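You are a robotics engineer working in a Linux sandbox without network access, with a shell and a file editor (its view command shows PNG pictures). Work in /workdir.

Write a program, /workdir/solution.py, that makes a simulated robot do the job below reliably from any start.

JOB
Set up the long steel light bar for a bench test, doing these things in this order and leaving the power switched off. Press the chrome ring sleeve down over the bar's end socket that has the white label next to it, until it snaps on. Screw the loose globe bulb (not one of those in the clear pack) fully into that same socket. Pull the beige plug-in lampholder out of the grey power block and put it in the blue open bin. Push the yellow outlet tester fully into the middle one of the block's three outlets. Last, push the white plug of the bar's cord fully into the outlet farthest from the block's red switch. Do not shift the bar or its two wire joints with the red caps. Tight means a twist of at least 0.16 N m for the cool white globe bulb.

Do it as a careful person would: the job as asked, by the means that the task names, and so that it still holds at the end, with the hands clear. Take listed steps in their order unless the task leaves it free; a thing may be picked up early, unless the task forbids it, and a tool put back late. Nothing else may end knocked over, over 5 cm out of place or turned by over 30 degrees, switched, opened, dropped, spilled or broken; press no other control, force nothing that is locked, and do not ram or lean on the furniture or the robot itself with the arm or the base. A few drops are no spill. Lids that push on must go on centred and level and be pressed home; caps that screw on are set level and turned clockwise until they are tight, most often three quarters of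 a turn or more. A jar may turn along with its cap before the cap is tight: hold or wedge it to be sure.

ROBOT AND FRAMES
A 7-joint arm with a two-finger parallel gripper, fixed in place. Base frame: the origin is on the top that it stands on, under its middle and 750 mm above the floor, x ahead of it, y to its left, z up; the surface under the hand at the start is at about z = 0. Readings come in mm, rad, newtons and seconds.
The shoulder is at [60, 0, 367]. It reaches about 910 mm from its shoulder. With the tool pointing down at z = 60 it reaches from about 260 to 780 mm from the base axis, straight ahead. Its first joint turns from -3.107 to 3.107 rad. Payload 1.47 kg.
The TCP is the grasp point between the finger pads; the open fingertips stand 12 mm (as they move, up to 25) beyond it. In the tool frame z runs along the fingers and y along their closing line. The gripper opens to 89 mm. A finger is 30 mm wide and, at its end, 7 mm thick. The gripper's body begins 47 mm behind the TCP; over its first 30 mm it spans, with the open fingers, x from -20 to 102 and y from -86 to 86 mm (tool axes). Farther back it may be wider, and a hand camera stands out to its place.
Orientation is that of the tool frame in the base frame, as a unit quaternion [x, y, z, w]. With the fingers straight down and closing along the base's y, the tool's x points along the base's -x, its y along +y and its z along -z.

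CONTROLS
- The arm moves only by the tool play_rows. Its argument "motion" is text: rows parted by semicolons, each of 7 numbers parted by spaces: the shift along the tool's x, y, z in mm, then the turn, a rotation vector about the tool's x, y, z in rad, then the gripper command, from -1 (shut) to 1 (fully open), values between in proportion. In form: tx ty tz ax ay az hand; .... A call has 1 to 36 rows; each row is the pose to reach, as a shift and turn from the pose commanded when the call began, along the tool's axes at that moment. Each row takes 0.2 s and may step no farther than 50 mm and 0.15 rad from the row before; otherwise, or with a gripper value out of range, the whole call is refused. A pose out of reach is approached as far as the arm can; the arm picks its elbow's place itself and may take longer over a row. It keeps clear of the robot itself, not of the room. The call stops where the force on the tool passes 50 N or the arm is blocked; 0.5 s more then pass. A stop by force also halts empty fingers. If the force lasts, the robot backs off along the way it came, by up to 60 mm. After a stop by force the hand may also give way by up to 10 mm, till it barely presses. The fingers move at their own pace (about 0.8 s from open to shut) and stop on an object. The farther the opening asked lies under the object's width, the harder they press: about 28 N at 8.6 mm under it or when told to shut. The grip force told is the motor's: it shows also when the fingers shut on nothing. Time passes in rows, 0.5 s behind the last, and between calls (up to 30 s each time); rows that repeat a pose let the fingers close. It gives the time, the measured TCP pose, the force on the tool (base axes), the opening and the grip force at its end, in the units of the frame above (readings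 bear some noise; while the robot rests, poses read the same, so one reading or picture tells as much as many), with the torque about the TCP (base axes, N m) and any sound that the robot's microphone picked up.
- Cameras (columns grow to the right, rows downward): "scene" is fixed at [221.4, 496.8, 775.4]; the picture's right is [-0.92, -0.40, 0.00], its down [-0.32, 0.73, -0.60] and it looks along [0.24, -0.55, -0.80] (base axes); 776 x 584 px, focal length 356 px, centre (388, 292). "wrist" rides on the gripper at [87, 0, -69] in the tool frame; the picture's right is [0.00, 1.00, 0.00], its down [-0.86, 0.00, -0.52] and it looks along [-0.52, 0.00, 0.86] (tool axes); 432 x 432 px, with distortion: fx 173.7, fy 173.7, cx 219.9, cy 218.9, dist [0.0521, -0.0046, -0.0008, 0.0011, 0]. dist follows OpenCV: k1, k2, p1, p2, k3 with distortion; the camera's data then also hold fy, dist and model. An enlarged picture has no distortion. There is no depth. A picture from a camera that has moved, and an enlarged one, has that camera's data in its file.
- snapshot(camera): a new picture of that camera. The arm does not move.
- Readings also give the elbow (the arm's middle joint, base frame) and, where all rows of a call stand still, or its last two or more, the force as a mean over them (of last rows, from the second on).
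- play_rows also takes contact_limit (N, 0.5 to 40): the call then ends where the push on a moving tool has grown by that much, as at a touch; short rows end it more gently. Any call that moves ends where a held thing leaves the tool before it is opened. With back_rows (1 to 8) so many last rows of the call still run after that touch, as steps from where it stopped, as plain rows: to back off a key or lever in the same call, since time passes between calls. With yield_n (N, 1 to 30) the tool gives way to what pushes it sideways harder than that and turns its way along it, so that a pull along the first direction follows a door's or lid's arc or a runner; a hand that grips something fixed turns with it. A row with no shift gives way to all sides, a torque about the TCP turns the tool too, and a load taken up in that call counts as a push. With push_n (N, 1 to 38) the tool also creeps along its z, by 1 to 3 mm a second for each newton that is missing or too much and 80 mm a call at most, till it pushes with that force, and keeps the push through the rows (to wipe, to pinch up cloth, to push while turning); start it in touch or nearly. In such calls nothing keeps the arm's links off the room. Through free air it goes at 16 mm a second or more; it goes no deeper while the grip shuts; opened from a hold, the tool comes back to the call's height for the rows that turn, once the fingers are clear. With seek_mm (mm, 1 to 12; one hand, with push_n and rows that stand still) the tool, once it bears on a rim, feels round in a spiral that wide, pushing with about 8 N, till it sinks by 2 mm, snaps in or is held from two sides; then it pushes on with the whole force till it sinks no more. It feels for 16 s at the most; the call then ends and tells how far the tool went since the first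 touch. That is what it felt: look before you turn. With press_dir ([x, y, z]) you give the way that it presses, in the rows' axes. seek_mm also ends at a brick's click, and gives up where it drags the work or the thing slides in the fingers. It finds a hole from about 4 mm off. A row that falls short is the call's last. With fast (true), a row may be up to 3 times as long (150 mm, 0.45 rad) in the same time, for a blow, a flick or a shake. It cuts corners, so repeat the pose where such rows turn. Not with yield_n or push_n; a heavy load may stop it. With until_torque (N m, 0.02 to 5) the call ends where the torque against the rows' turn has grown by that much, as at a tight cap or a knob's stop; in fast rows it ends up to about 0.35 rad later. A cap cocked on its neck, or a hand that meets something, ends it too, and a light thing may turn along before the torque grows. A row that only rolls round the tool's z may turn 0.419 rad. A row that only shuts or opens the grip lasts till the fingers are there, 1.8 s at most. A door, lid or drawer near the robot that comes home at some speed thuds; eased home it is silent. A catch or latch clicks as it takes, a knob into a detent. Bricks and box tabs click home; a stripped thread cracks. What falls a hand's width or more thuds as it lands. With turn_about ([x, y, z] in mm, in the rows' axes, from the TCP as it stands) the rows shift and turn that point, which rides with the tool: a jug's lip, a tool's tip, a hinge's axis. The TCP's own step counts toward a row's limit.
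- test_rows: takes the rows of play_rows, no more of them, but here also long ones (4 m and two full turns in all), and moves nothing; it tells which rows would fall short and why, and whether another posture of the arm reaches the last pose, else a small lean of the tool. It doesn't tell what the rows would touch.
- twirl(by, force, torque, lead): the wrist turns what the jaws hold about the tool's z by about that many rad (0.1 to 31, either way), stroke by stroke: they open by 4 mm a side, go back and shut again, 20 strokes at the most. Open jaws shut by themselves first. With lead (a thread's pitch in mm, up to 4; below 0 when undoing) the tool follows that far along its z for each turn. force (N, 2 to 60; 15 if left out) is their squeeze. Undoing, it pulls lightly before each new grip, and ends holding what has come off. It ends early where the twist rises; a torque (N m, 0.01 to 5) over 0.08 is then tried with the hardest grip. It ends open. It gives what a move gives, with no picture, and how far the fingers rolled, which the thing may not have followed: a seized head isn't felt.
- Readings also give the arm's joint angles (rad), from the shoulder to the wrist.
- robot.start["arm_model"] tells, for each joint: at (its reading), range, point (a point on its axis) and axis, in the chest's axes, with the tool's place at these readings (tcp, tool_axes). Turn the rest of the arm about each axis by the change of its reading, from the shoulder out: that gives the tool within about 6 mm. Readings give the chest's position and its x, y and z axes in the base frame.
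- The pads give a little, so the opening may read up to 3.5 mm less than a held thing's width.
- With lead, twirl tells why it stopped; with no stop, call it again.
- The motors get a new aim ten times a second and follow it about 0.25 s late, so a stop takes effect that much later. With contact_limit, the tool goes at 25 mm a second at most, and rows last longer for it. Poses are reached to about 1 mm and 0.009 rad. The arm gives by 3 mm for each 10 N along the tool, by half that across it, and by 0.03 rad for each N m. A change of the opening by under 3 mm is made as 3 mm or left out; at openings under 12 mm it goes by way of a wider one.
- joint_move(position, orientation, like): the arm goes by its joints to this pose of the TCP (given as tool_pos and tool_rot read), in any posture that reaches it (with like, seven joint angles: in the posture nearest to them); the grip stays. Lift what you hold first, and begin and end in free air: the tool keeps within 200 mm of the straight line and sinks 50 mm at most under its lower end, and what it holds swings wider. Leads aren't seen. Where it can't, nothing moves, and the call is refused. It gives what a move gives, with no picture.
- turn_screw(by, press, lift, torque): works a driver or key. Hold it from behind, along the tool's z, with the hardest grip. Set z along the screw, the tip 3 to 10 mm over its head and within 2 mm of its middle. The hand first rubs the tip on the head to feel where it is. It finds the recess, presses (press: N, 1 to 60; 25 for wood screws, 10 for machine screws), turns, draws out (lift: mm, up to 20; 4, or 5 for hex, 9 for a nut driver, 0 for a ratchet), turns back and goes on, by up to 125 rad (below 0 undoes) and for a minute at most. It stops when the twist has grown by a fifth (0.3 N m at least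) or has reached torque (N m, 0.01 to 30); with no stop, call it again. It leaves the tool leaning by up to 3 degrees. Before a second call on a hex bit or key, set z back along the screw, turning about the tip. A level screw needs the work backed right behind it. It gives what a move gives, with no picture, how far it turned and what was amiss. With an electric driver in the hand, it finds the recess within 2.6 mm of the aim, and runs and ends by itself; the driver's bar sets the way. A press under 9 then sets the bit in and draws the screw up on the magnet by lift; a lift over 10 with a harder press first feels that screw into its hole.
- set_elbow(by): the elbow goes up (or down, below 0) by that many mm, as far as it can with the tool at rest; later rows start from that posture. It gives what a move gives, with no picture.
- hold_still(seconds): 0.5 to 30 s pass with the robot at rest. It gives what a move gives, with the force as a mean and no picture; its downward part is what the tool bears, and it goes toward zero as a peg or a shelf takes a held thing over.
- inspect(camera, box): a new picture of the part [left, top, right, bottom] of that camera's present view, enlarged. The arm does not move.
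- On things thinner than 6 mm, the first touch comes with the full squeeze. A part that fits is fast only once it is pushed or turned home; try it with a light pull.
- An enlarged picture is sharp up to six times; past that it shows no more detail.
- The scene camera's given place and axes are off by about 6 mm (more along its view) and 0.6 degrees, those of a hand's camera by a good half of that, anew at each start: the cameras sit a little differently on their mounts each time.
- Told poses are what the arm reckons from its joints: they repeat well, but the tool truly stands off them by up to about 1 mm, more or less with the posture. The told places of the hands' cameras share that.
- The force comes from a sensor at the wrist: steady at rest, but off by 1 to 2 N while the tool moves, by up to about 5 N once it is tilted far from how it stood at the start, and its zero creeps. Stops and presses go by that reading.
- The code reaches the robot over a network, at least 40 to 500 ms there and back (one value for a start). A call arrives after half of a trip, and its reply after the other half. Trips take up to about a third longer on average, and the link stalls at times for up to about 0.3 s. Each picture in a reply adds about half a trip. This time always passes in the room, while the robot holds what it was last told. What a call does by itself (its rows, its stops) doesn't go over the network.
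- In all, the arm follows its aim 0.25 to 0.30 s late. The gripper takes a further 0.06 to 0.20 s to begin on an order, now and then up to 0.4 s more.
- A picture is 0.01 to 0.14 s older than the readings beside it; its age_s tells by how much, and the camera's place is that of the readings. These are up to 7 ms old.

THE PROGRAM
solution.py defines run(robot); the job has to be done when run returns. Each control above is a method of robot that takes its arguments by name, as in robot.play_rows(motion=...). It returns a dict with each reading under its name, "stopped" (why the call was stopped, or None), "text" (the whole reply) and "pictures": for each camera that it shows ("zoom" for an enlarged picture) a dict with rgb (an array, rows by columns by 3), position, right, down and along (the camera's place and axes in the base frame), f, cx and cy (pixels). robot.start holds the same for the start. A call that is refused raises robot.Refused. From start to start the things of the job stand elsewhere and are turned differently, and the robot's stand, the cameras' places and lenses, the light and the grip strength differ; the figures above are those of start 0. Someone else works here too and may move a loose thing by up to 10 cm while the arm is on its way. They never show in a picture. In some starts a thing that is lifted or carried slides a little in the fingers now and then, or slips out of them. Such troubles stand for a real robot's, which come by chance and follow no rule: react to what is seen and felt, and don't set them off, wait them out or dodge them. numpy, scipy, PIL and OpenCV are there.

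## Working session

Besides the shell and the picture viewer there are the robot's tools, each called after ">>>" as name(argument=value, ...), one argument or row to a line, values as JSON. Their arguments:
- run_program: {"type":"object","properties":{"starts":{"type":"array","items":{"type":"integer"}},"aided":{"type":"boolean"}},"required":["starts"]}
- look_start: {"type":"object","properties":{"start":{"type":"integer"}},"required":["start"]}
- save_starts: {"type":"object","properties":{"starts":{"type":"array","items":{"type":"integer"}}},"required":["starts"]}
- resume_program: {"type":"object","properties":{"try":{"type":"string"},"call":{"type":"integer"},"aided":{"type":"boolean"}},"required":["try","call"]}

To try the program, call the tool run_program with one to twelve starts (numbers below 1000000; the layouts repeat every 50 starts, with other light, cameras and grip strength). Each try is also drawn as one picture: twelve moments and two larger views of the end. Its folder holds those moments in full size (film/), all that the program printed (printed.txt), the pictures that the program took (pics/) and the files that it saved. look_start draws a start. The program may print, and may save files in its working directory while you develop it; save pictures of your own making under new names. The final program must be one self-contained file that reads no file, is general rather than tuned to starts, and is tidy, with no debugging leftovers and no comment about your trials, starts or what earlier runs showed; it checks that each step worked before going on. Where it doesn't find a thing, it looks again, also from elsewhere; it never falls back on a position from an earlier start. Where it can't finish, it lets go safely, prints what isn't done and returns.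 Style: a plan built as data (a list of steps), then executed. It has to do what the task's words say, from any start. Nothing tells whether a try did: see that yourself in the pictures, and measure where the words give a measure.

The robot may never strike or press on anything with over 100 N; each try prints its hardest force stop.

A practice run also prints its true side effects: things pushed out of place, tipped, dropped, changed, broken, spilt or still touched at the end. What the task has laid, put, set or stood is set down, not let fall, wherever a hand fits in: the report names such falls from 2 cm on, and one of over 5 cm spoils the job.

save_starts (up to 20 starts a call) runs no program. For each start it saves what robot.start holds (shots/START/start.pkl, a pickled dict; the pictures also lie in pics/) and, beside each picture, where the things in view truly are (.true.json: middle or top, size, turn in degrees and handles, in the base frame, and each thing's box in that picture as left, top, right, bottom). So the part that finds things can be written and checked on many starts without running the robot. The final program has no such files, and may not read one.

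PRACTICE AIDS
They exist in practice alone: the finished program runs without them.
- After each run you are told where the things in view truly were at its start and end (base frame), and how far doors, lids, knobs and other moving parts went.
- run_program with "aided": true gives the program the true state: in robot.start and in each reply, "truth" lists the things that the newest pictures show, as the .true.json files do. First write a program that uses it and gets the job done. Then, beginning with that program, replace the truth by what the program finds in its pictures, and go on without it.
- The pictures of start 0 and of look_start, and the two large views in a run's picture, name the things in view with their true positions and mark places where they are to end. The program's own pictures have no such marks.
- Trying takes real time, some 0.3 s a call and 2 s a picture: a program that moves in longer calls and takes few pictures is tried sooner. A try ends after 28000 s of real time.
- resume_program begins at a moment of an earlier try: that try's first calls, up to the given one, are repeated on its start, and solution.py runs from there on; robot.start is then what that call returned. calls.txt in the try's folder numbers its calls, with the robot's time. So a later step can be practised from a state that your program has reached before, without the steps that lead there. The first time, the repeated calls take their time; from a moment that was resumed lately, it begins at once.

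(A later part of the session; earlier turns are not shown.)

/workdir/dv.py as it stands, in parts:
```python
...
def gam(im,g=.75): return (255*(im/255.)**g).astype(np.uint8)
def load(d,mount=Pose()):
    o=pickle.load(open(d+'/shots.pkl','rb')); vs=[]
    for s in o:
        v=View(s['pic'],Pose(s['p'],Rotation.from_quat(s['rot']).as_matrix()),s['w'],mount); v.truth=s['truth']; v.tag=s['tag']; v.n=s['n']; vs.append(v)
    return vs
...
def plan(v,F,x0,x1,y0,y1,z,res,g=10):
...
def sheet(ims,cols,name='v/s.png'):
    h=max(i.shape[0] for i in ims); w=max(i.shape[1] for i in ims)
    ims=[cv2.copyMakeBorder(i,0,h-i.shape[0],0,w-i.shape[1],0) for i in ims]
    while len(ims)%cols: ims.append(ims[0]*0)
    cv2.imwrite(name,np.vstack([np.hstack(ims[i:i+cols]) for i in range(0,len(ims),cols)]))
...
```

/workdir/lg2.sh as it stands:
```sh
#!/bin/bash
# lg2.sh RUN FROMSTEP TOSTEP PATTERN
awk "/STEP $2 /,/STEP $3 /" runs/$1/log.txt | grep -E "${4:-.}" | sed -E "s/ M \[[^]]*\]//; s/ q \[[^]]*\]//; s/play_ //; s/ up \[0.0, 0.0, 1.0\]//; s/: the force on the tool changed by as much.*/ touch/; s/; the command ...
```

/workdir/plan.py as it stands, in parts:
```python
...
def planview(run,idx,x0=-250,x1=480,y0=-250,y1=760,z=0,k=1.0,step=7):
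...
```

View /workdir/runs/058_start6/film.png

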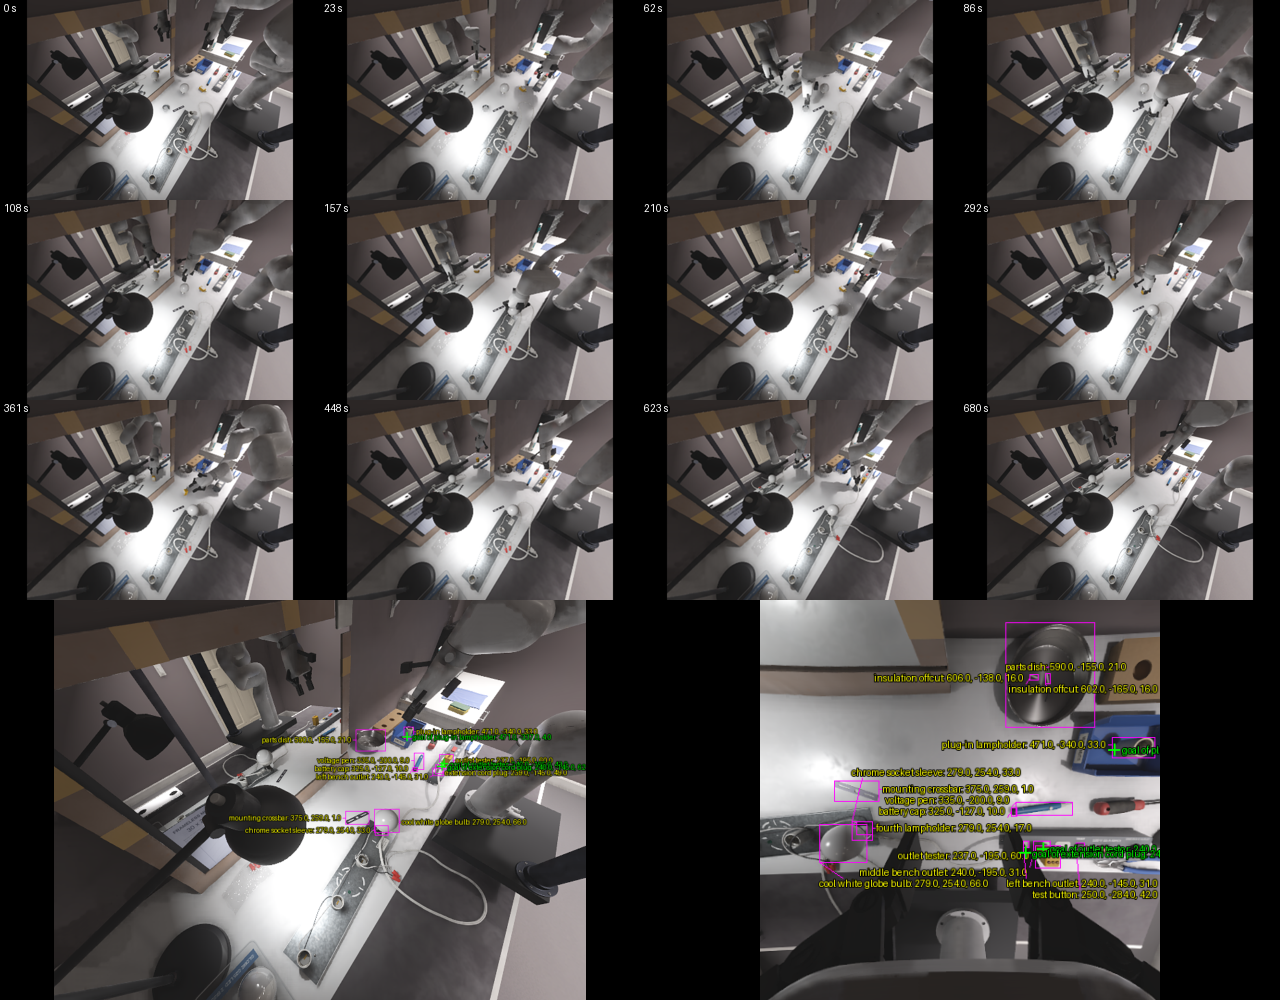

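```bash
cd /workdir && for s in 6 8; do echo "== $s"; W=140 ./lg2.sh 058_start$s 9 11 "^#|STEP|PRINT|CAPS" | grep -v "pic " | awk 'NR<62'; done | head -70; ls runs/058_start6/film
```

```text
== 6
STEP 9 pay out slack cord after call 363
#364 pay_out>look_at>grip t515 [433.5 343.9 140. ] F [-0.2 -0.3 0.3] w 59.8 
#365 joint pay_out>look_at>go>approach>travel t517 [247.3 380. 140.1] F [-0.1 -0.3 0. ] w 59.8 
#366 joint pay_out>look_at>go>approach>travel t518 [ 96.3 333.1 140.3] F [0. 0.2 0.1] w 59.8 
 CAPS black [0, 1] white [1, 0]
#368 joint pay_out>approach>travel t520 [102.1 300.4 105.2] F [-0.2 -0.4 0.4] w 59.8 
#369 pay_out>grip t521 [102.2 300.4 105.2] F [-0.1 -0.3 0.3] w 36.0 
#370 pay_out>line t523 [101.9 299.6 39.7] F [-0.3 -0.2 0.3] w 36.0 
#371 pay_out>line t525 [102.3 300.4 24.2] F [-0.2 -0.3 0.7] w 36.0 ["stopped in row 10 touch
#372 pay_out>nudge t526 [102.4 300.2 25.5] F [ 0. -0.4 0.2] w 36.0 
#373 pay_out>grip t528 [102.4 300.2 25.5] F [ 0. -0.3 0.5] w 4.8 
#374 pay_out>line t529 [103.1 299.6 45.9] F [ 0.1 -0.1 0.2] w 4.8 
#375 pay_out>line t531 [ 85.4 389.5 57.2] F [-0.3 -0.4 0.1] w 4.8 
#376 pay_out>line t532 [ 92.1 433.9 56.5] F [ 0. -0.5 -0.2] w 4.8 
#377 pay_out>line t534 [100.4 479.1 56.9] F [-0.3 -0.4 0. ] w 4.8 
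#378 pay_out>line t535 [111.8 524.7 56.9] F [-0.2 -0.6 0.1] w 4.8 
#379 pay_out>line t537 [124.2 569.3 56.9] F [-0.3 -0.1 0.1] w 4.8 
#380 pay_out>line t538 [128.8 619.8 56.8] F [-0.1 -0.4 0.2] w 4.8 
#381 pay_out>line t540 [128.7 619.9 33.1] F [-0.3 -0.5 0.1] w 4.8 
#382 pay_out>grip t541 [128.7 619.8 33. ] F [-0.2 -0.3 0.2] w 35.7 
#383 pay_out>line t542 [129.2 618.4 132.4] F [ 0. -0.4 -0.1] w 35.7 
STEP 10 push the plug into the outlet farthest from the switch after call 383
#384 plug_in>make_ready>find>examine>look_at>grip t544 [129.1 618.9 132.9] F [-0.1 -0.4 0.1] w 59.5 
#385 joint plug_in>make_ready>find>examine>look_at>go>approach>travel t545 [170.6 529.3 224.5] F [-0.2 -0.4 0.3] w 59.5 
#386 joint plug_in>make_ready>find>examine>look_at>go>approach>travel t547 [185.8 416.3 276.5] F [-0.1 -0.1 0.4] w 59.5 
#387 joint plug_in>make_ready>find>examine>look_at>go>approach>travel t548 [185. 297.3 283.1] F [ 0.1 -0.2 0.3] w 59.5 
#388 joint plug_in>make_ready>find>examine>look_at>go>approach>travel t551 [269.1 347.3 215.4] F [-0.2 -0.2 0.3] w 59.5 
#389 joint plug_in>make_ready>find>examine>look_at>go>approach>travel t552 [348. 352.5 146. ] F [-0.2 -0.3 0.6] w 59.5 
#390 joint plug_in>make_ready>find>examine>look_at>go>approach>travel t553 [405.7 317.1 86.1] F [-0.1 -0.3 0.5] w 59.5 
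 CAPS vanit [0, 1]
#392 joint plug_in>make_ready>find>examine>look_at>go>approach>travel t555 [364.6 316.3 85.8] F [-0.1 -0.2 0.4] w 59.5 
 CAPS vanit [0, 1]
#394 joint plug_in>make_ready>pick>approach>travel t557 [412.3 366.4 110.1] F [ 0.1 -0.2 0.6] w 59.5 
#395 joint plug_in>make_ready>pick>approach>travel t558 [423.3 357.6 124. ] F [-0.2 -0.3 0.7] w 59.5 
#396 joint plug_in>make_ready>pick>approach>travel t560 [400.2 285.8 116. ] F [-0.8 -0.5 0.1] w 59.5 
#397 plug_in>make_ready>pick>grip t561 [400.2 286. 116.6] F [-0.2 -0.3 0.5] w 33.7 
 CAPS vanit [0, 1]
#399 plug_in>make_ready>pick>line t562 [397.1 284.5 56.3] F [-0.5 -0.1 0.5] w 33.7 
 CAPS vanit [0, 1]
#401 plug_in>make_ready>pick>settle>line t563 [396.7 286.2 56.2] F [-0.3 -0.1 0.7] w 33.7 
#402 plug_in>make_ready>pick>line t566 [391.4 328.6 30.3] F [-0.2 0. 0.4] w 33.7 
#403 plug_in>make_ready>pick>grip t567 [391.4 328.5 30.3] F [-0.5 -0.1 0.6] w 23.5 
#404 plug_in>make_ready>lift>line t569 [390.6 328.3 100.5] F [-0.4 0. 0.2] w 23.5 
#405 joint plug_in>carry>approach>travel t570 [389.6 328.2 160.7] F [-0.7 0.2 0.1] w 23.5 
#406 joint plug_in>carry>approach>travel t572 [432.9 327.8 166.6] F [-0.3 0. 0.1] w 23.5 
#407 joint plug_in>carry>approach>travel t573 [393.3 253.8 131.7] F [-0.1 0.1 0.1] w 23.5 
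#408 joint plug_in>carry>approach>travel t575 [275.5 127.5 90.1] F [ 0. -0.1 0. ] w 23.5 
#409 joint plug_in>carry>approach>travel t576 [313.5 -12.7 128.9] F [ 0.1 -0.2 -0.3] w 23.5 
#410 joint plug_in>carry>approach>travel t577 [ 260.5 -145.3 196.4] F [-0.3 -0.2 -0.5] w 23.5 
#411 joint plug_in>carry>approach>travel t578 [ 260.6 -145.7 136. ] F [-0.4 -0.1 -0.1] w 23.5 
#412 plug_in>start_in_outlet>line_up>line t580 [ 260.8 -145.4 98. ] F [ 0.1 -0.2 -0.3] w 23.5 
#414 plug_in>start_in_outlet>line_up>line t582 [ 268.3 -145. 89.7] F [ 0. -0.1 -0.2] w 23.5 
#415 plug_in>start_in_outlet>slide_over>settle>line t583 [ 268.2 -145. 89.6] F [-0.1 -0.1 -0.2] w 23.5 
#416 plug_in>start_in_outlet>touch_down>line t585 [ 268.2 -144.8 81.8] F [ 0.1 -0.2 0.2] w 23.5 ["stopped in row 6 touch
#417 plug_in>start_in_outlet t602 [ 268.7 -146.3 81. ] F [0.6 1.9 6.6] w 23.1 ['the tool went since the first touch: [0.5, -1.6, -0.4]']
#418 plug_in>start_in_outlet>line t603 [ 267.7 -146.1 84.8] F [-0.1 -0.2 -0.2] w 23.1 
#419 plug_in>start_in_outlet>slide_over>settle>line t604 [ 272.1 -145. 82.1] F [-0.1 -0.4 -0.3] w 23.1 
#420 plug_in>start_in_outlet>slide_over>settle>line t605 [ 272.1 -144.9 85.5] F [-0.1 -0.3 -0.3] w 23.1 
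#421 plug_in>start_in_outlet>touch_down>line t606 [ 271.7 -144.8 81.1] F [ 0.1 -0.1 0.7] w 23.1 ["stopped in row 4 touch
#422 plug_in>start_in_outlet t623 [ 272.1 -145.5 81.1] F [ 1. -3. 8.9] w 23.1 ['the tool went since the first touch: [0, -0.6, 0.2]']
#423 plug_in>start_in_outlet>line t624 [ 269.6 -144.1 84. ] F [ 0.2 -0.2 -0.4] w 23.1 
== 8
STEP 9 pay out slack cord after call 780
#781 pay_out>look_at>grip t1172 [436.1 344.3 140.7] F [-1.2 -0.7 0. ] w 59.8 
#782 joint pay_out>look_at>go>approach>travel t1174 [250. 381.5 142.8] F [-1.5 -0.2 0.2] w 59.8 
#783 joint pay_out>look_at>go>approach>travel t1175 [ 97.2 332.8 140.5] F [-1. -0.4 0.4] w 59.8 
 CAPS black [0, 0] white [2, 0]
#785 joint pay_out>approach>travel t1177 [106.3 298.2 104.5] F [-1.6 -0.5 0.3] w 59.8 
#786 pay_out>grip t1178 [106.2 298.3 104.5] F [-1.9 -0.6 0.5] w 36.0 
00_0s.png
01_23s.png
02_62s.png
03_86s.png
04_108s.png
05_157s.png
06_210s.png
07_292s.png
08_361s.png
09_448s.png
10_623s.png
11_680s.png
```

```bash
cd /workdir && python - <<'E'
import pickle,cv2,numpy as np
from dv import *
ims=[]
for s in (1,4,6,8):
    S=pickle.load(open(f'runs/058_start{s}/shots.pkl','rb'))
    im=cv2.resize(np.ascontiguousarray(gam(S[-1]['pic']['rgb'])[...,::-1]),(640,640),interpolation=cv2.INTER_CUBIC); ims.append(im)
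sheet(ims,2)
E
```

```text
(no output)
```

View /workdir/v/s.png

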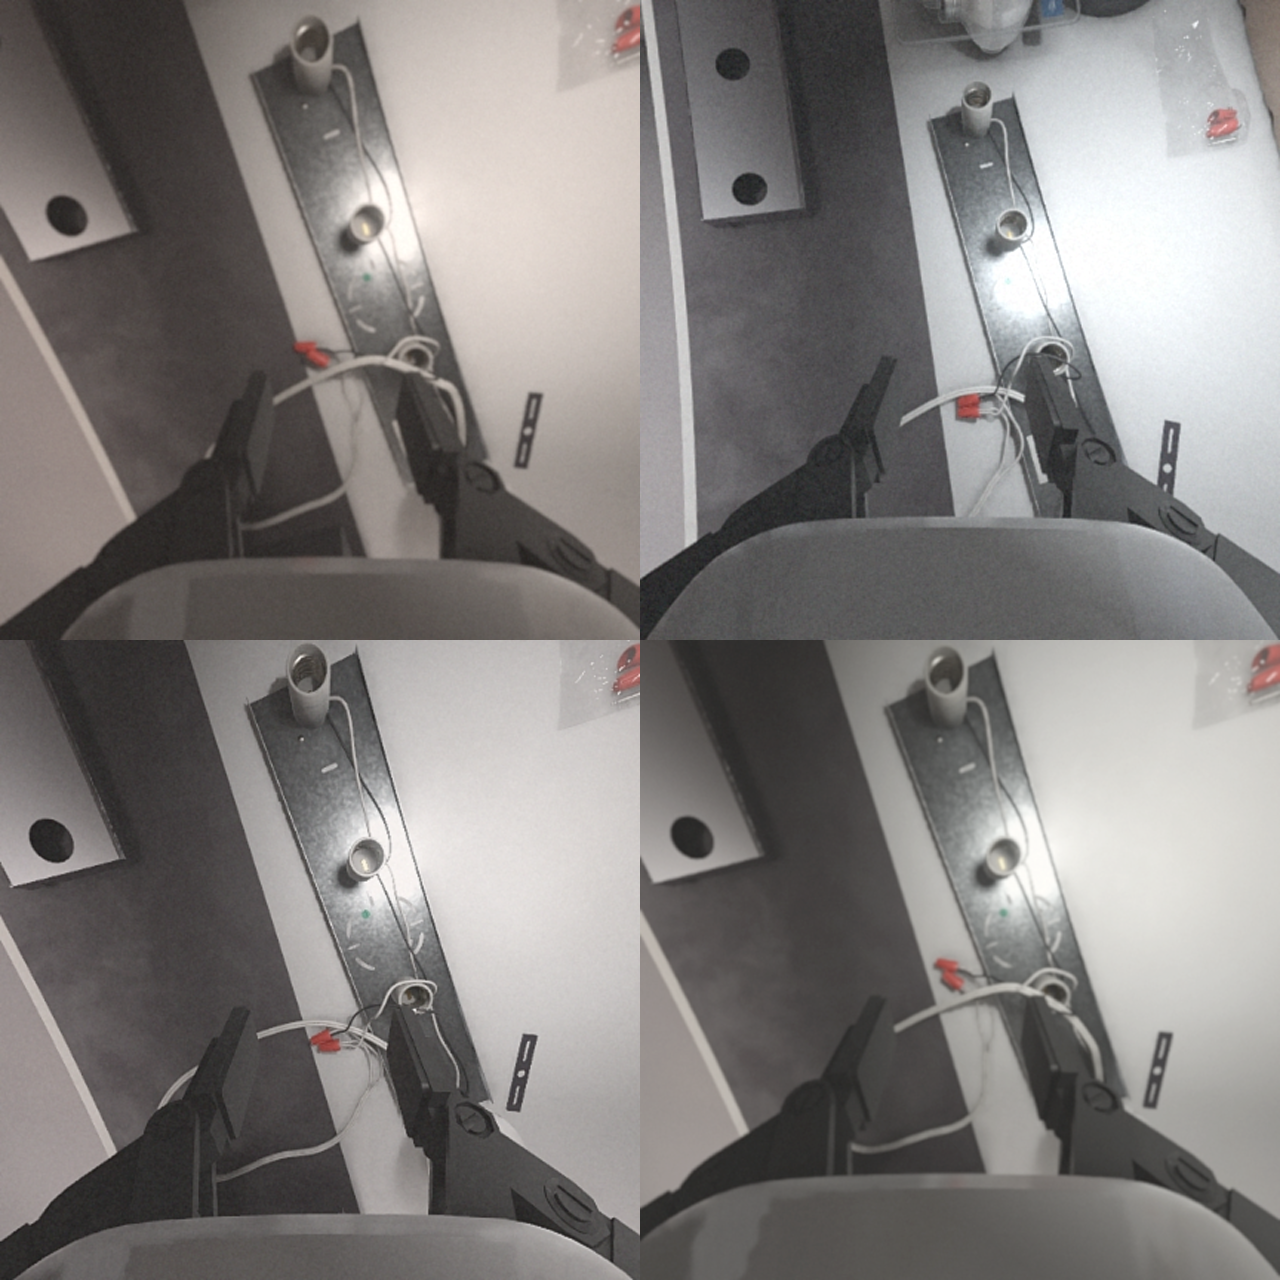

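```bash
cd /workdir && cat plan.py dv.py; grep -E "pic |STEP" runs/058_start6/log.txt | sed -n '1,200p' | awk '/STEP 8/,0' | cut -c1-110; ls runs; ls
```

```text
# plan.py RUN idx.. : plan views (floor frame) from wide wrist shots
import pickle,sys,glob,cv2,numpy as np
from lib import *
from dv import gam
import off
def planview(run,idx,x0=-250,x1=480,y0=-250,y1=760,z=0,k=1.0,step=7):
    d=sorted(glob.glob('runs/'+run+'*'))[0]; o=pickle.load(open(d+'/shots.pkl','rb')); j=off.job(run,step)
    s=o[idx]; v=View(s['pic'],Pose(s['p'],Rotation.from_quat(s['rot']).as_matrix()),s['w'],j.eye.mount)
    X,Y=np.meshgrid(np.arange(x1,x0,-1/k),np.arange(y1,y0,-1/k),indexing='ij')
    P=j.floor(np.dstack([X,Y,np.full_like(X,z)]))
    im=cv2.remap(np.ascontiguousarray(gam(v.rgb)[...,::-1]),v.project(P).astype(np.float32),None,cv2.INTER_LINEAR)
    for x in range(x0//50*50+50,x1,50):
        cv2.line(im,(0,int((x1-x)*k)),(im.shape[1],int((x1-x)*k)),(0,160,0),1); cv2.putText(im,str(x),(0,int((x1-x)*k)),0,.4,(0,255,255))
    for y in range(y0//50*50+50,y1,50):
        cv2.line(im,(int((y1-y)*k),0),(int((y1-y)*k),im.shape[0]),(0,160,0),1); cv2.putText(im,str(y),(int((y1-y)*k),10),0,.35,(0,255,255))
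    return im
if __name__=='__main__':
    cv2.imwrite('v/s.png',np.vstack([planview(sys.argv[1],int(i),x0=-20) for i in sys.argv[2:]]))
import pickle,glob,re,cv2,numpy as np,time
from lib import *
np.set_printoptions(precision=2,suppress=True,linewidth=200)
def gam(im,g=.75): return (255*(im/255.)**g).astype(np.uint8)
def load(d,mount=Pose()):
    o=pickle.load(open(d+'/shots.pkl','rb')); vs=[]
    for s in o:
        v=View(s['pic'],Pose(s['p'],Rotation.from_quat(s['rot']).as_matrix()),s['w'],mount); v.truth=s['truth']; v.tag=s['tag']; v.n=s['n']; vs.append(v)
    return vs
def offset(d):
    return np.array([float(x) for x in re.findall(r'-?\d+\.?',open(d+'/log.txt').readline())])
def plan(v,F,x0,x1,y0,y1,z,res,g=10):
    xs=np.arange(x1,x0,-res); ys=np.arange(y1,y0,-res); X,Y=np.meshgrid(xs,ys,indexing='ij')
    uv=v.project(F(np.stack([X,Y,X*0+z],-1))).astype(np.float32)
    im=np.ascontiguousarray(gam(cv2.remap(v.rgb,uv[...,0],uv[...,1],cv2.INTER_CUBIC))[...,::-1]); ov=im.copy()
    if not g: return im
    for x in np.arange(np.ceil(x0/g)*g,x1,g):
        r=int(round((x1-x)/res)); cv2.line(ov,(0,r),(im.shape[1],r),(0,255,0),1)
        for i in (im,ov): cv2.putText(i,'%d'%x,(0,r),0,.4,(0,255,255))
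    for y in np.arange(np.ceil(y0/g)*g,y1,g):
        r=int(round((y1-y)/res)); cv2.line(ov,(r,0),(r,im.shape[0]),(0,255,0),1)
        for i in (im,ov): cv2.putText(i,'%d'%y,(r,10),0,.4,(0,255,255))
    return cv2.addWeighted(im,.8,ov,.2,0)
def sheet(ims,cols,name='v/s.png'):
    h=max(i.shape[0] for i in ims); w=max(i.shape[1] for i in ims)
    ims=[cv2.copyMakeBorder(i,0,h-i.shape[0],0,w-i.shape[1],0) for i in ims]
    while len(ims)%cols: ims.append(ims[0]*0)
    cv2.imwrite(name,np.vstack([np.hstack(ims[i:i+cols]) for i in range(0,len(ims),cols)]))
DATA=['runs/044_start2']+sorted(glob.glob('runs/045_*'))
def overlay(v,items,sz=432,mask=True):
    k=sz/v.rgb.shape[0]
    im=cv2.resize(np.ascontiguousarray(gam(v.rgb)[...,::-1]),(sz,sz),interpolation=cv2.INTER_AREA if k<1 else cv2.INTER_CUBIC)
    if mask:
        cs,_=cv2.findContours((v.clear<.5).astype(np.uint8),cv2.RETR_LIST,cv2.CHAIN_APPROX_SIMPLE); cv2.drawContours(im,[(c*k).astype(int) for c in cs],-1,(255,128,0),1)
    for o,p in items:
        if p is None: continue
        pts,d,sh=o.seen_from(p.local(v.camera.p)[None])
        for u in v.project(p(pts[0][sh[0]])): cv2.circle(im,tuple((((u+.5)*k-.5)*16).astype(int).tolist()),16,(0,255,0),-1,cv2.LINE_AA,4)
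    return im
def data():
    M=pickle.load(open('mounts.pkl','rb'))
    for d in DATA: yield d,load(d,Pose(*M[d])),offset(d)
def tune(mk,params,cases,reach,rounds=2,deltas=(-1,-.5,-.25,.25,.5,1),fixed=()):
    """cases: [views,pose(,axes)]"""
    def ev(P,upd=False):
        o=mk(**P); s=[]
        for c in cases:
            m=fit(o,c[0],c[1],reach,.6,.1,keep=1,axes=c[2] if len(c)>2 else np.eye(3))[0]; s.append(m.score)
            if upd: c[1]=m.pose
        return np.mean(s)
    best=ev(params,True); print('start %.3f'%best)
    for r in range(rounds):
        for k in params:
            if k in fixed: continue
            for d in deltas:
                pass
            sc=[(ev({**params,k:params[k]+d}),d) for d in deltas]; s,d=max(sc)
            if s>best+.002: params[k]+=d; best=ev(params,True)
        print('%.3f'%best,params)
    return params
STEP 8 bring the plug across the bar after call 331
#337 pic 46 cross_bar>fetch>find>zoom
#340 pic 47 cross_bar>fetch>find>examine>zoom
#347 pic 48 cross_bar>fetch>pick>track>zoom
#349 pic 49 cross_bar>fetch>pick>track>zoom
STEP 9 pay out slack cord after call 363
#367 pic 50 pay_out>zoom
STEP 10 push the plug into the outlet farthest from the switch after call 383
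#391 pic 51 plug_in>make_ready>find>examine>zoom
#393 pic 52 plug_in>make_ready>find>examine>zoom
#398 pic 53 plug_in>make_ready>pick>track>zoom
#400 pic 54 plug_in>make_ready>pick>track>zoom
#413 pic 55 plug_in>start_in_outlet>line_up>follow_slide>zoom
#466 pic 56 wide
STEP 11 take the hand away after call 466
002_start1
004_start0
005_start14
006_start0
007_start0
008_start0
009_start0
010_start0
010_start1
010_start8
011_start0
012_start100
012_start3
012_start5
012_start50
012_start51
013_start0
014_start0
015_start0
016_start0
016_start10
016_start11
016_start13
016_start50
016_start6
016_start7
016_start8
017_start50
018_start50
019_start50
020_start50
021_start50
022_start50
023_start50
024_start50
025_start50
026_start50
027_start1
028_start1
029_start1
030_start1
031_start1
032_start1
033_start1
034_start1
035_start1
036_start2
037_start2
038_start50
039_start50
040_start50
041_start50
042_start50
043_start100
043_start2
043_start9
044_start2
045_start100
045_start110
045_start13
045_start16
045_start33
045_start4
045_start57
045_start9
046_start0
047_start0
048_start0
049_start0
050_start0
051_start0
052_start1
052_start2
052_start9
053_start0
053_start2
053_start9
054_start2
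054_start9
055_start0
055_start2
055_start9
056_start1
056_start16
056_start2
056_start9
057_start0
058_start1
058_start2
058_start3
058_start4
058_start5
058_start6
058_start7
058_start8
__pycache__
base.py
build.sh
dev.py
dv.py
ed.py
exp.py
exp_collect.py
kin.py
lg.sh
lg2.sh
lib.py
log.txt
mont.py
mounts.pkl
off.py
om.py
pics
plan.py
pt.py
pt2.py
res.py
runs
sh.sh
shots
show.py
solution.py
sp.py
src
src_v1
start0
t1.py
t2.py
t3.py
t4.py
t5.py
t6.py
tab.py
tab2.py
tab3.py
v
vis.py
```

```bash
cd /workdir && python sp.py 058_start6 46,50,56 3 530 raw; cp v/s.png v/a.png; grep -E "pic " runs/058_start6/log.txt | head -8; python - <<'E'
import plan,cv2,numpy as np
ims=[plan.planview('058_start6',i,x0=-260,x1=200,y0=300,y1=900,k=1.3) for i in (2,56)]
cv2.imwrite('v/s.png',np.hstack(ims))
E
```

```text
#5 pic 0 survey>wide
#8 pic 1 survey>wide
#11 pic 2 survey>wide
#16 pic 3 learn_mount>zoom
#18 pic 4 learn_mount>zoom
#20 pic 5 learn_mount>zoom
#22 pic 6 learn_mount>zoom
#24 pic 7 learn_mount>zoom
```

View /workdir/v/a.png

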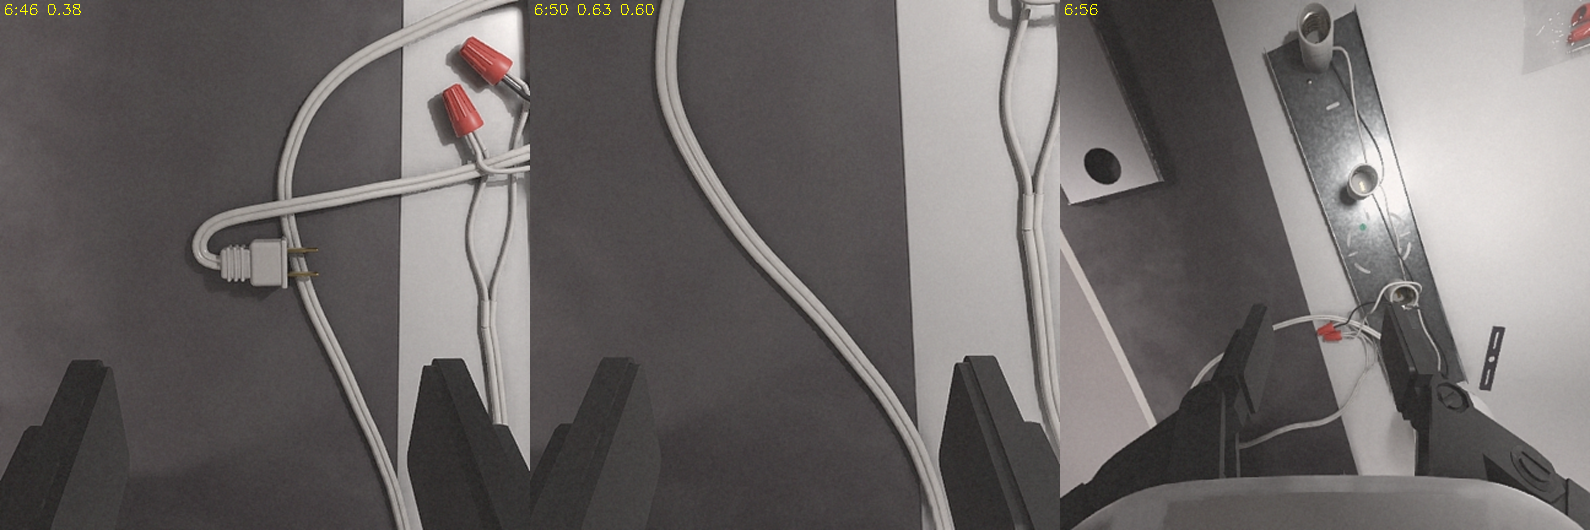

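View /workdir/v/s.png

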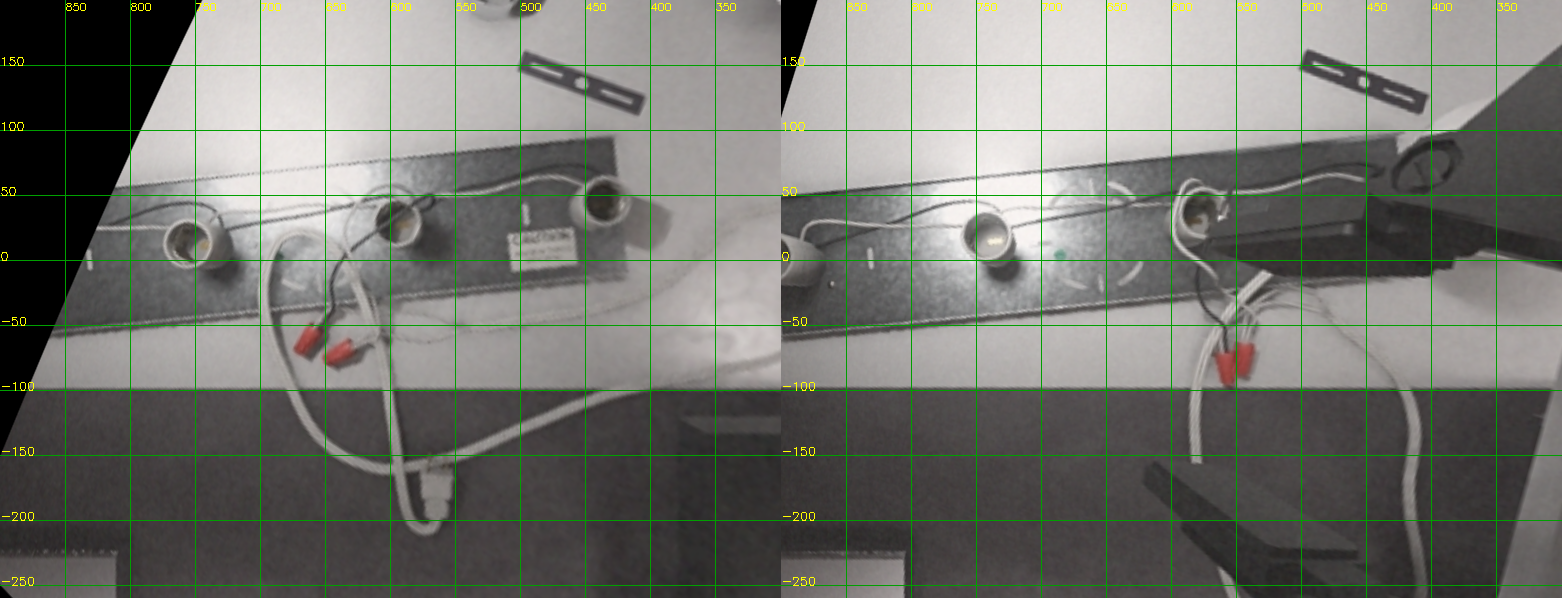

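```bash
cd /workdir && ls -la runs/04[0-3]* | head -60; grep -il "cap\|nut" runs/0[234]*/log.txt runs/0[234]*/printed.txt | tr '\n' ' '
```

```text
runs/040_start50:
total 3044
drwxr-xr-x  4 agent agent    4096 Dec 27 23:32 .
drwxr-xr-x 97 agent agent    4096 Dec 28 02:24 ..
-rw-r--r--  1 agent agent    6081 Jan  1  1970 calls.txt
drwxr-xr-x  2 agent agent    4096 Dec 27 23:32 film
-rw-r--r--  1 agent agent  826202 Jan  1  1970 film.png
-rw-r--r--  1 agent agent    1525 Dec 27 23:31 log.txt
-rw-r--r--  1 agent agent 2241092 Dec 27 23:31 out.pkl
drwxr-xr-x  2 agent agent    4096 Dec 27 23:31 pics
-rw-r--r--  1 agent agent       0 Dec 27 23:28 printed.txt
-rw-r--r--  1 agent agent   14037 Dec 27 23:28 solution.py

runs/041_start50:
total 3060
drwxr-xr-x  4 agent agent    4096 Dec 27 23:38 .
drwxr-xr-x 97 agent agent    4096 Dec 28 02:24 ..
-rw-r--r--  1 agent agent    6383 Jan  1  1970 calls.txt
drwxr-xr-x  2 agent agent    4096 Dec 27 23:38 film
-rw-r--r--  1 agent agent  842392 Jan  1  1970 film.png
-rw-r--r--  1 agent agent    1706 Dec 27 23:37 log.txt
-rw-r--r--  1 agent agent 2241092 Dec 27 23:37 out.pkl
drwxr-xr-x  2 agent agent    4096 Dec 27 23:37 pics
-rw-r--r--  1 agent agent       0 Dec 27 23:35 printed.txt
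-rw-r--r--  1 agent agent   14193 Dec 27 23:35 solution.py

runs/042_start50:
total 3628
drwxr-xr-x  4 agent agent    4096 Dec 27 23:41 .
drwxr-xr-x 97 agent agent    4096 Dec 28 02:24 ..
-rw-r--r--  1 agent agent    6513 Jan  1  1970 calls.txt
drwxr-xr-x  2 agent agent    4096 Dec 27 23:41 film
-rw-r--r--  1 agent agent  864773 Jan  1  1970 film.png
-rw-r--r--  1 agent agent    2503 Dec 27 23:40 log.txt
-rw-r--r--  1 agent agent 2801324 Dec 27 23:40 out.pkl
drwxr-xr-x  2 agent agent    4096 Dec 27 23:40 pics
-rw-r--r--  1 agent agent       0 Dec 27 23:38 printed.txt
-rw-r--r--  1 agent agent   14152 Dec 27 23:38 solution.py

runs/043_start100:
total 764
drwxr-xr-x  4 agent agent   4096 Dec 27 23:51 .
drwxr-xr-x 97 agent agent   4096 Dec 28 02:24 ..
-rw-r--r--  1 agent agent     17 Jan  1  1970 calls.txt
drwxr-xr-x  2 agent agent   4096 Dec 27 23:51 film
-rw-r--r--  1 agent agent 723436 Jan  1  1970 film.png
-rw-r--r--  1 agent agent    715 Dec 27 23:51 log.txt
drwxr-xr-x  2 agent agent   4096 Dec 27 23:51 pics
-rw-r--r--  1 agent agent    690 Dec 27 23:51 printed.txt
-rw-r--r--  1 agent agent      5 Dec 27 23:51 shots.pkl
-rw-r--r--  1 agent agent  22172 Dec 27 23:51 solution.py

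runs/043_start2:
total 788
drwxr-xr-x  4 agent agent   4096 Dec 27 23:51 .
drwxr-xr-x 97 agent agent   4096 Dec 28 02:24 ..
-rw-r--r--  1 agent agent     17 Jan  1  1970 calls.txt
drwxr-xr-x  2 agent agent   4096 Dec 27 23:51 film
-rw-r--r--  1 agent agent 749299 Jan  1  1970 film.png
-rw-r--r--  1 agent agent    715 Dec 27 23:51 log.txt
runs/026_start50/log.txt runs/028_start1/log.txt runs/029_start1/log.txt runs/030_start1/log.txt runs/031_start1/log.txt runs/032_start1/log.txt runs/033_start1/log.txt runs/034_start1/log.txt runs/035_start1/log.txt runs/036_start2/log.txt runs/037_start2/log.txt runs/038_start50/log.txt runs/039_start50/log.txt 
```

```bash
cd /workdir && cut -c1-200 runs/035_start1/log.txt | tail -25; tail -60 runs/035_start1/solution.py | cut -c1-200; cut -c1-200 runs/037_start2/log.txt | tail -14; python - <<'E'
import cv2,numpy as np
ims=[cv2.imread(f'runs/{r}/film.png')[600:,50:590] for r in ('033_start1','034_start1','035_start1','037_start2','038_start50','056_start9')]
cv2.imwrite('v/s.png',np.vstack([np.hstack(ims[:3]),np.hstack(ims[3:])]))
E
```

```text
move t 53.7 [125.  520.   54.6] F [-0.3, -0.7, 0.4] M [0.07, -0.05, -0.01] w 4.9 27.9 q [ 1.38  0.65  0.06  2.   -0.08  0.49  0.2 ] 
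CAPS [('black', [4.0, 2.0, 0.0]), ('white', [0.0, 1.0, 0.0]), ('vanit', [0.0, 0.0, 0.0])]
move t 55.8 [140.6 574.2  35.9] F [-0.5, -0.4, 0.0] M [0.06, 0.0, 0.0] w 4.9 27.4 q [ 1.43  0.83  0.01  1.74 -0.01  0.57  0.3 ] 
CAPS [('black', [4.0, 2.0, 0.0]), ('white', [0.0, 1.0, 0.0]), ('vanit', [0.0, 0.0, 0.0])]
grip t 57.8 [140.3 574.5  34.9] F [-0.3, -0.4, 0.4] M [0.07, -0.04, 0.01] w 35.7 0.0 q [ 1.43  0.83  0.    1.73 -0.01  0.58  0.3 ] ['mean force: [-0.09, -0.56, 0.36]']
move t 59.1 [140.1 573.9 135.6] F [-0.1, -0.6, 0.0] M [0.07, -0.03, 0.0] w 36.1 0.0 q [ 1.42  0.61  0.02  1.77 -0.01  0.76  0.31] 
move t 60.8 [169.9 439.9 249.3] F [0.3, -0.2, 0.0] M [0.02, 0.04, 0.0] w 36.1 0.0 q [ 1.25  0.04  0.08  2.23 -0.    0.87 -0.24] 
move t 64.4 [365.8 251.7 152. ] F [-0.2, -0.4, 0.1] M [0.06, -0.04, 0.0] w 36.1 0.1 q [ 0.9   0.09 -0.21  2.52  0.04  0.53  0.31] 
   off by 2.7 0.005
CAPS [('split', [4.0, 1.0, 0.0]), ('vanit', [0.0, 0.0, 0.0])]
move t 67.7 [363.7 263.3 117.1] F [-0.4, -0.3, 0.2] M [0.05, -0.06, 0.01] w 36.1 0.0 q [ 1.12  0.23 -0.38  2.5   0.2   0.44  1.64] 
grip t 69.6 [363.9 262.4 117.4] F [-0.2, -0.4, 0.4] M [0.06, -0.03, 0.01] w 36.1 0.0 q [ 1.11  0.23 -0.38  2.5   0.2   0.44  1.63] ['mean force: [-0.28, -0.44, 0.41]']
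move t 74.0 [364.2 263.7  27.6] F [0.0, -0.4, 0.4] M [0.06, 0.0, 0.01] w 36.1 0.1 q [ 0.95  0.52 -0.17  2.44  0.42  0.21  1.46] 
grip t 75.5 [364.2 262.6  27.5] F [-0.3, -0.3, 0.3] M [0.04, -0.04, 0.02] w 26.2 27.9 q [ 0.95  0.52 -0.17  2.44  0.42  0.21  1.46] ['mean force: [-0.18, -0.4, 0.44]']
move t 76.9 [364.2 263.6  52.7] F [0.0, -0.6, 0.0] M [0.08, 0.02, 0.02] w 26.2 27.0 q [ 1.    0.44 -0.23  2.46  0.37  0.27  1.5 ] 
move t 79.2 [349.4 161.   75.4] F [-0.7, -0.2, -0.2] M [0.12, -0.03, 0.04] w 26.2 28.4 q [ 0.94  0.23 -0.35  2.72  0.36  0.21  1.47] 
CAPS [('split', [4.0, 1.0, 0.0])]
move t 81.8 [330.4  59.2  80.1] F [-0.1, -0.1, 0.4] M [0.03, -0.01, 0.02] w 26.2 28.0 q [ 0.78  0.09 -0.48  2.91  0.28  0.15  1.24] 
CAPS [('split', [4.0, 1.0, 0.0])]
move t 84.6 [290.5 -40.3  80.3] F [-0.2, -0.3, -0.1] M [0.06, -0.04, 0.01] w 26.2 28.1 q [ 0.53 -0.02 -0.74  3.06 -0.1   0.09  0.94] 
CAPS [('split', [4.0, 1.0, 0.0])]
move t 86.9 [ 259.4 -119.5   99.8] F [-0.1, -0.2, -0.2] M [0.07, -0.04, 0.01] w 26.2 27.7 q [ 0.22 -0.21 -0.99  3.04 -0.72  0.28  0.46] 
CAPS []
move t 89.1 [ 240.5 -195.4  105.3] F [-0.2, 0.1, 0.0] M [0.05, -0.05, 0.0] w 26.2 27.4 q [ 0.33 -0.22 -1.35  2.93 -0.69  0.34 -0.36] 
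CAPS []
        if abs(r['contact_force'][2])>stop and r['contact_force'][2]*d>0 or r['stopped']: break
    print('steps',s)
def tr(a,name,P=None,cam='wrist',half=60):
    t=a.truth(name,a.zoom(a.p if P is None else P,half,cam))
    print('TRUTH',t and {k:v for k,v in t.items() if k not in('size','box')})
    return t
_log=open('log.txt','w')
def print(*a):
    _log.write(' '.join(str(x) for x in a)+'\n'); _log.flush()
def pose(c,a,g):
    a=unit(a); g=unit(g); return np.asarray(c,float),np.column_stack([a,np.cross(g,a),g])
def hold(o,th,sg,t,w):
    c,A=o; th=np.radians(th)
    z=A@[np.cos(th),0,np.sin(th)]; x=sg*A@[-np.sin(th),0,np.cos(th)]
    return c+A@[t[0],0,t[1]]-tip(w)*z,frame(z,x)
def pick(a,p,R,w,back=50):
    a.goto(p-back*R[:,2]+[0,0,30],R); a.grip(w+22); a.move(p-back*R[:,2],R); a.move(p,R,step=10,contact_limit=8); a.grip(0); a.move(p+[0,0,60])
def place(a,p,R,w,back=50):
    a.goto(p+[0,0,60],R); a.move(p+[0,0,8],R); a.move(p-[0,0,5],R,step=2,contact_limit=2); a.grip(w+22); a.move(a.p-back*R[:,2]+[0,0,10])
def place(a,p,R,w,back=50):
    a.move(p+[0,0,70],R); a.move(p+[0,0,8],R); a.move(p-[0,0,5],R,step=2,contact_limit=2); a.grip(w+22); a.move(a.p-back*R[:,2]+[0,0,10])
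def pick(a,p,R,w,back=50):
    a.move(p-back*R[:,2]+[0,0,30],R); a.grip(w+22); a.move(p-back*R[:,2],R); a.move(p,R,step=10,contact_limit=8); a.grip(0); a.move(p+[0,0,60])
def snapper(a,N,out):
    def snap(P,h=60):
        r=a.zoom(P,h); out.append(r['pictures']['zoom']); t=a.truth(N,r); print('TRUTH',t and {k:v for k,v in t.items() if k not in('size','box')}); pickle.dump(out,open('out.pkl','wb'))
    return snap
X=np.array([1.,0,0]); Y=np.array([0,1.,0])
def caps(robot,out,o=np.zeros(3),box=None):
    c=robot.start['pictures'].get('scene') or dict(position=np.array([221.4,496.8,775.4]),right=np.array([-.92,-.4,0]),down=np.array([-.32,.73,-.6]),along=np.array([.24,-.55,-.8]),f=356,cx=388,cy=292)
    d=o+[180,370,0]-c['position']; u=c['cx']+c['f']*(d@c['right'])/(d@c['along']); v=c['cy']+c['f']*(d@c['down'])/(d@c['along'])
    u=np.clip(u,90,686); v=np.clip(v,90,494)
    r=robot.inspect(camera='scene',box=[int(u-90),int(v-90),int(u+90),int(v+90)]); out.append(r['pictures']['zoom']); pickle.dump(out,open('out.pkl','wb'))
    ref={'white wire splice':[173,385,7],'black wire splice':[187.5,412,7],'vanity light bar':[257,419,10],'split cord end':[188,288,2]}
    print('CAPS',[(t['name'][:8],(np.array(t['centre'])-o-ref.get(t['name'],0)).round().tolist(),t.get('yaw')) for t in r['truth'] if t['name'] in ref or t['name']=='wire nut'])
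def wide(robot,out,o=np.zeros(3)):
    r=robot.inspect(camera='scene',box=[300,284,600,584]); out.append(r['pictures']['zoom']); pickle.dump(out,open('out.pkl','wb'))
    ref={'white wire splice':[173,385,7],'black wire splice':[187.5,412,7],'vanity light bar':[257,419,10],'split cord end':[188,288,2],'extension cord plug':[0,0,0]}
    print('CAPS',[(t['name'][:8],(np.array(t['centre'])-o-ref.get(t['name'],0)).round().tolist(),t.get('yaw')) for t in r['truth'] if t['name'] in ref or t['name']=='wire nut'])
def top(a,out,c=(190,360,330)):
    a.move(np.array(c)-[0,90,0],frame([0,.35,-1],[0,1,0])@rotm([0,.85,0]) if 0 else T(0,90)); out.append(a.robot.snapshot(camera='wrist')['pictures']['wrist']); pickle.dump(out,open('out.pkl','wb'))
def wide(robot,out,o=np.zeros(3)):
    r=robot.inspect(camera='scene',box=[300,284,600,584]); out.append(r['pictures']['zoom']); pickle.dump(out,open('out.pkl','wb'))
    ref={'white wire splice':[173,385,7],'black wire splice':[185.5,411,7],'vanity light bar':[257,419,10],'split cord end':[188,288,2]}
    print('CAPS',[(t['name'][:5],(np.array(t['centre'])-o-ref.get(t['name'],0)).round().tolist()) for t in r['truth'] if t['name'] in ref])
def run(robot):
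    a=Arm(robot); N='extension cord plug'; out=[]; snap=snapper(a,N,out); a.hand=0
    a.move([90,255,110],T(0,115)); a.grip(36)
    a.move([90,255,20],step=10,contact_limit=3); a.move(a.p+[0,0,1]); a.grip(0); a.move(a.p+[0,0,20],step=10)
    for q,az in (([90,340,60],95),([100,430,60],85),([125,520,55],75),([140,575,35],65)):
        a.move(q,T(0,az),step=15); wide(robot,out)
    a.grip(36); a.move(a.p+[0,0,100]); a.move([170,440,250],T(0,90)); r=robot.snapshot(camera='wrist'); out.append(r['pictures']['wrist'])
    a.move([365,250,150],T(0,20)); wide(robot,out)
    o=pose([363,265,8],hdir(np.radians(-61)),UP)
    p,R=hold(o,-90,1,(2,-5),23)
    a.move(p+[0,0,90],R); a.grip(36)
    a.move(p,step=10,contact_limit=5); a.grip(0); z=a.p[2]; a.move(p+[0,0,25],step=10)
    for q,az in (([350,160,75],-70),([330,60,80],-70),([290,-40,80],-60),([260,-120,100],-30),([240,-195,105],0)):
        a.move(q,T(0,az),step=15); wide(robot,out)
    pickle.dump(out,open('out.pkl','wb'))
CAPS [('split', [5.0, 1.0, 0.0])]
move t 58.2 [360.2 657.  116.1] F [-0.5, 0.2, -0.5] M [-0.02, -0.07, 0.0] w 35.5 0.0 q [ 1.25  1.11 -0.2   0.98  0.21  0.97  2.12] 
move t 62.4 [360.6 657.2  27.8] F [-0.5, 0.1, -0.1] M [-0.03, -0.08, 0.0] w 35.5 0.1 q [ 1.23  1.29 -0.18  0.89  0.23  0.86  2.11] 
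grip t 63.9 [360.8 657.1  27.7] F [-0.5, 0.0, 0.4] M [-0.02, -0.06, 0.0] w 26.5 27.8 q [ 1.23  1.29 -0.18  0.89  0.23  0.86  2.11] ['mean force: [-0.41, 0.16, 0.27]']
move t 65.1 [360.  656.5  52.7] F [-0.3, 0.1, -0.3] M [-0.02, -0.03, 0.01] w 26.5 27.5 q [ 1.23  1.23 -0.18  0.94  0.23  0.88  2.11] 
move t 67.2 [369.9 560.3  74.1] F [-0.2, 0.2, -0.4] M [-0.03, -0.01, 0.01] w 26.5 27.7 q [ 1.24  0.94 -0.23  1.41  0.25  0.82  2.15] 
move t 69.2 [360.3 460.4  75. ] F [0.3, 0.4, -0.8] M [-0.04, 0.07, 0.01] w 26.5 28.7 q [ 1.22  0.68 -0.24  1.9   0.27  0.58  2.03] 
move t 70.9 [369.1 400.   75.1] F [-0.4, 0.4, -0.5] M [-0.05, -0.03, 0.0] w 26.5 27.7 q [ 1.17  0.58 -0.25  2.08  0.28  0.52  1.95] 
move t 73.8 [369.6 400.7  27.4] F [-0.1, 0.2, 0.5] M [-0.01, 0.03, 0.0] w 26.1 28.2 q [ 1.14  0.7  -0.2   2.05  0.32  0.42  1.92] ["stopped in row 8: the force on the tool changed by as much as was as
   off by 12.3 0.002
grip t 75.0 [370.2 399.7  27.5] F [-0.2, 0.0, -0.1] M [-0.01, -0.03, 0.0] w 44.9 0.1 q [ 1.14  0.7  -0.2   2.05  0.32  0.42  1.92] ['mean force: [-0.21, 0.14, -0.02]']
move t 76.6 [370.4 400.  157.6] F [-0.2, 0.1, -0.1] M [-0.02, -0.04, 0.0] w 44.9 0.1 q [ 1.23  0.39 -0.32  2.09  0.18  0.69  2.01] 
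CAPS [('split', [2.0, 3.0, 0.0])]
TRUTH {'name': 'extension cord plug', 'centre': [368.0, 400.0, 12.0], 'yaw': -159.0, 'tilt': 90, 'foot_top_z': [0.0, 24.0]}
```

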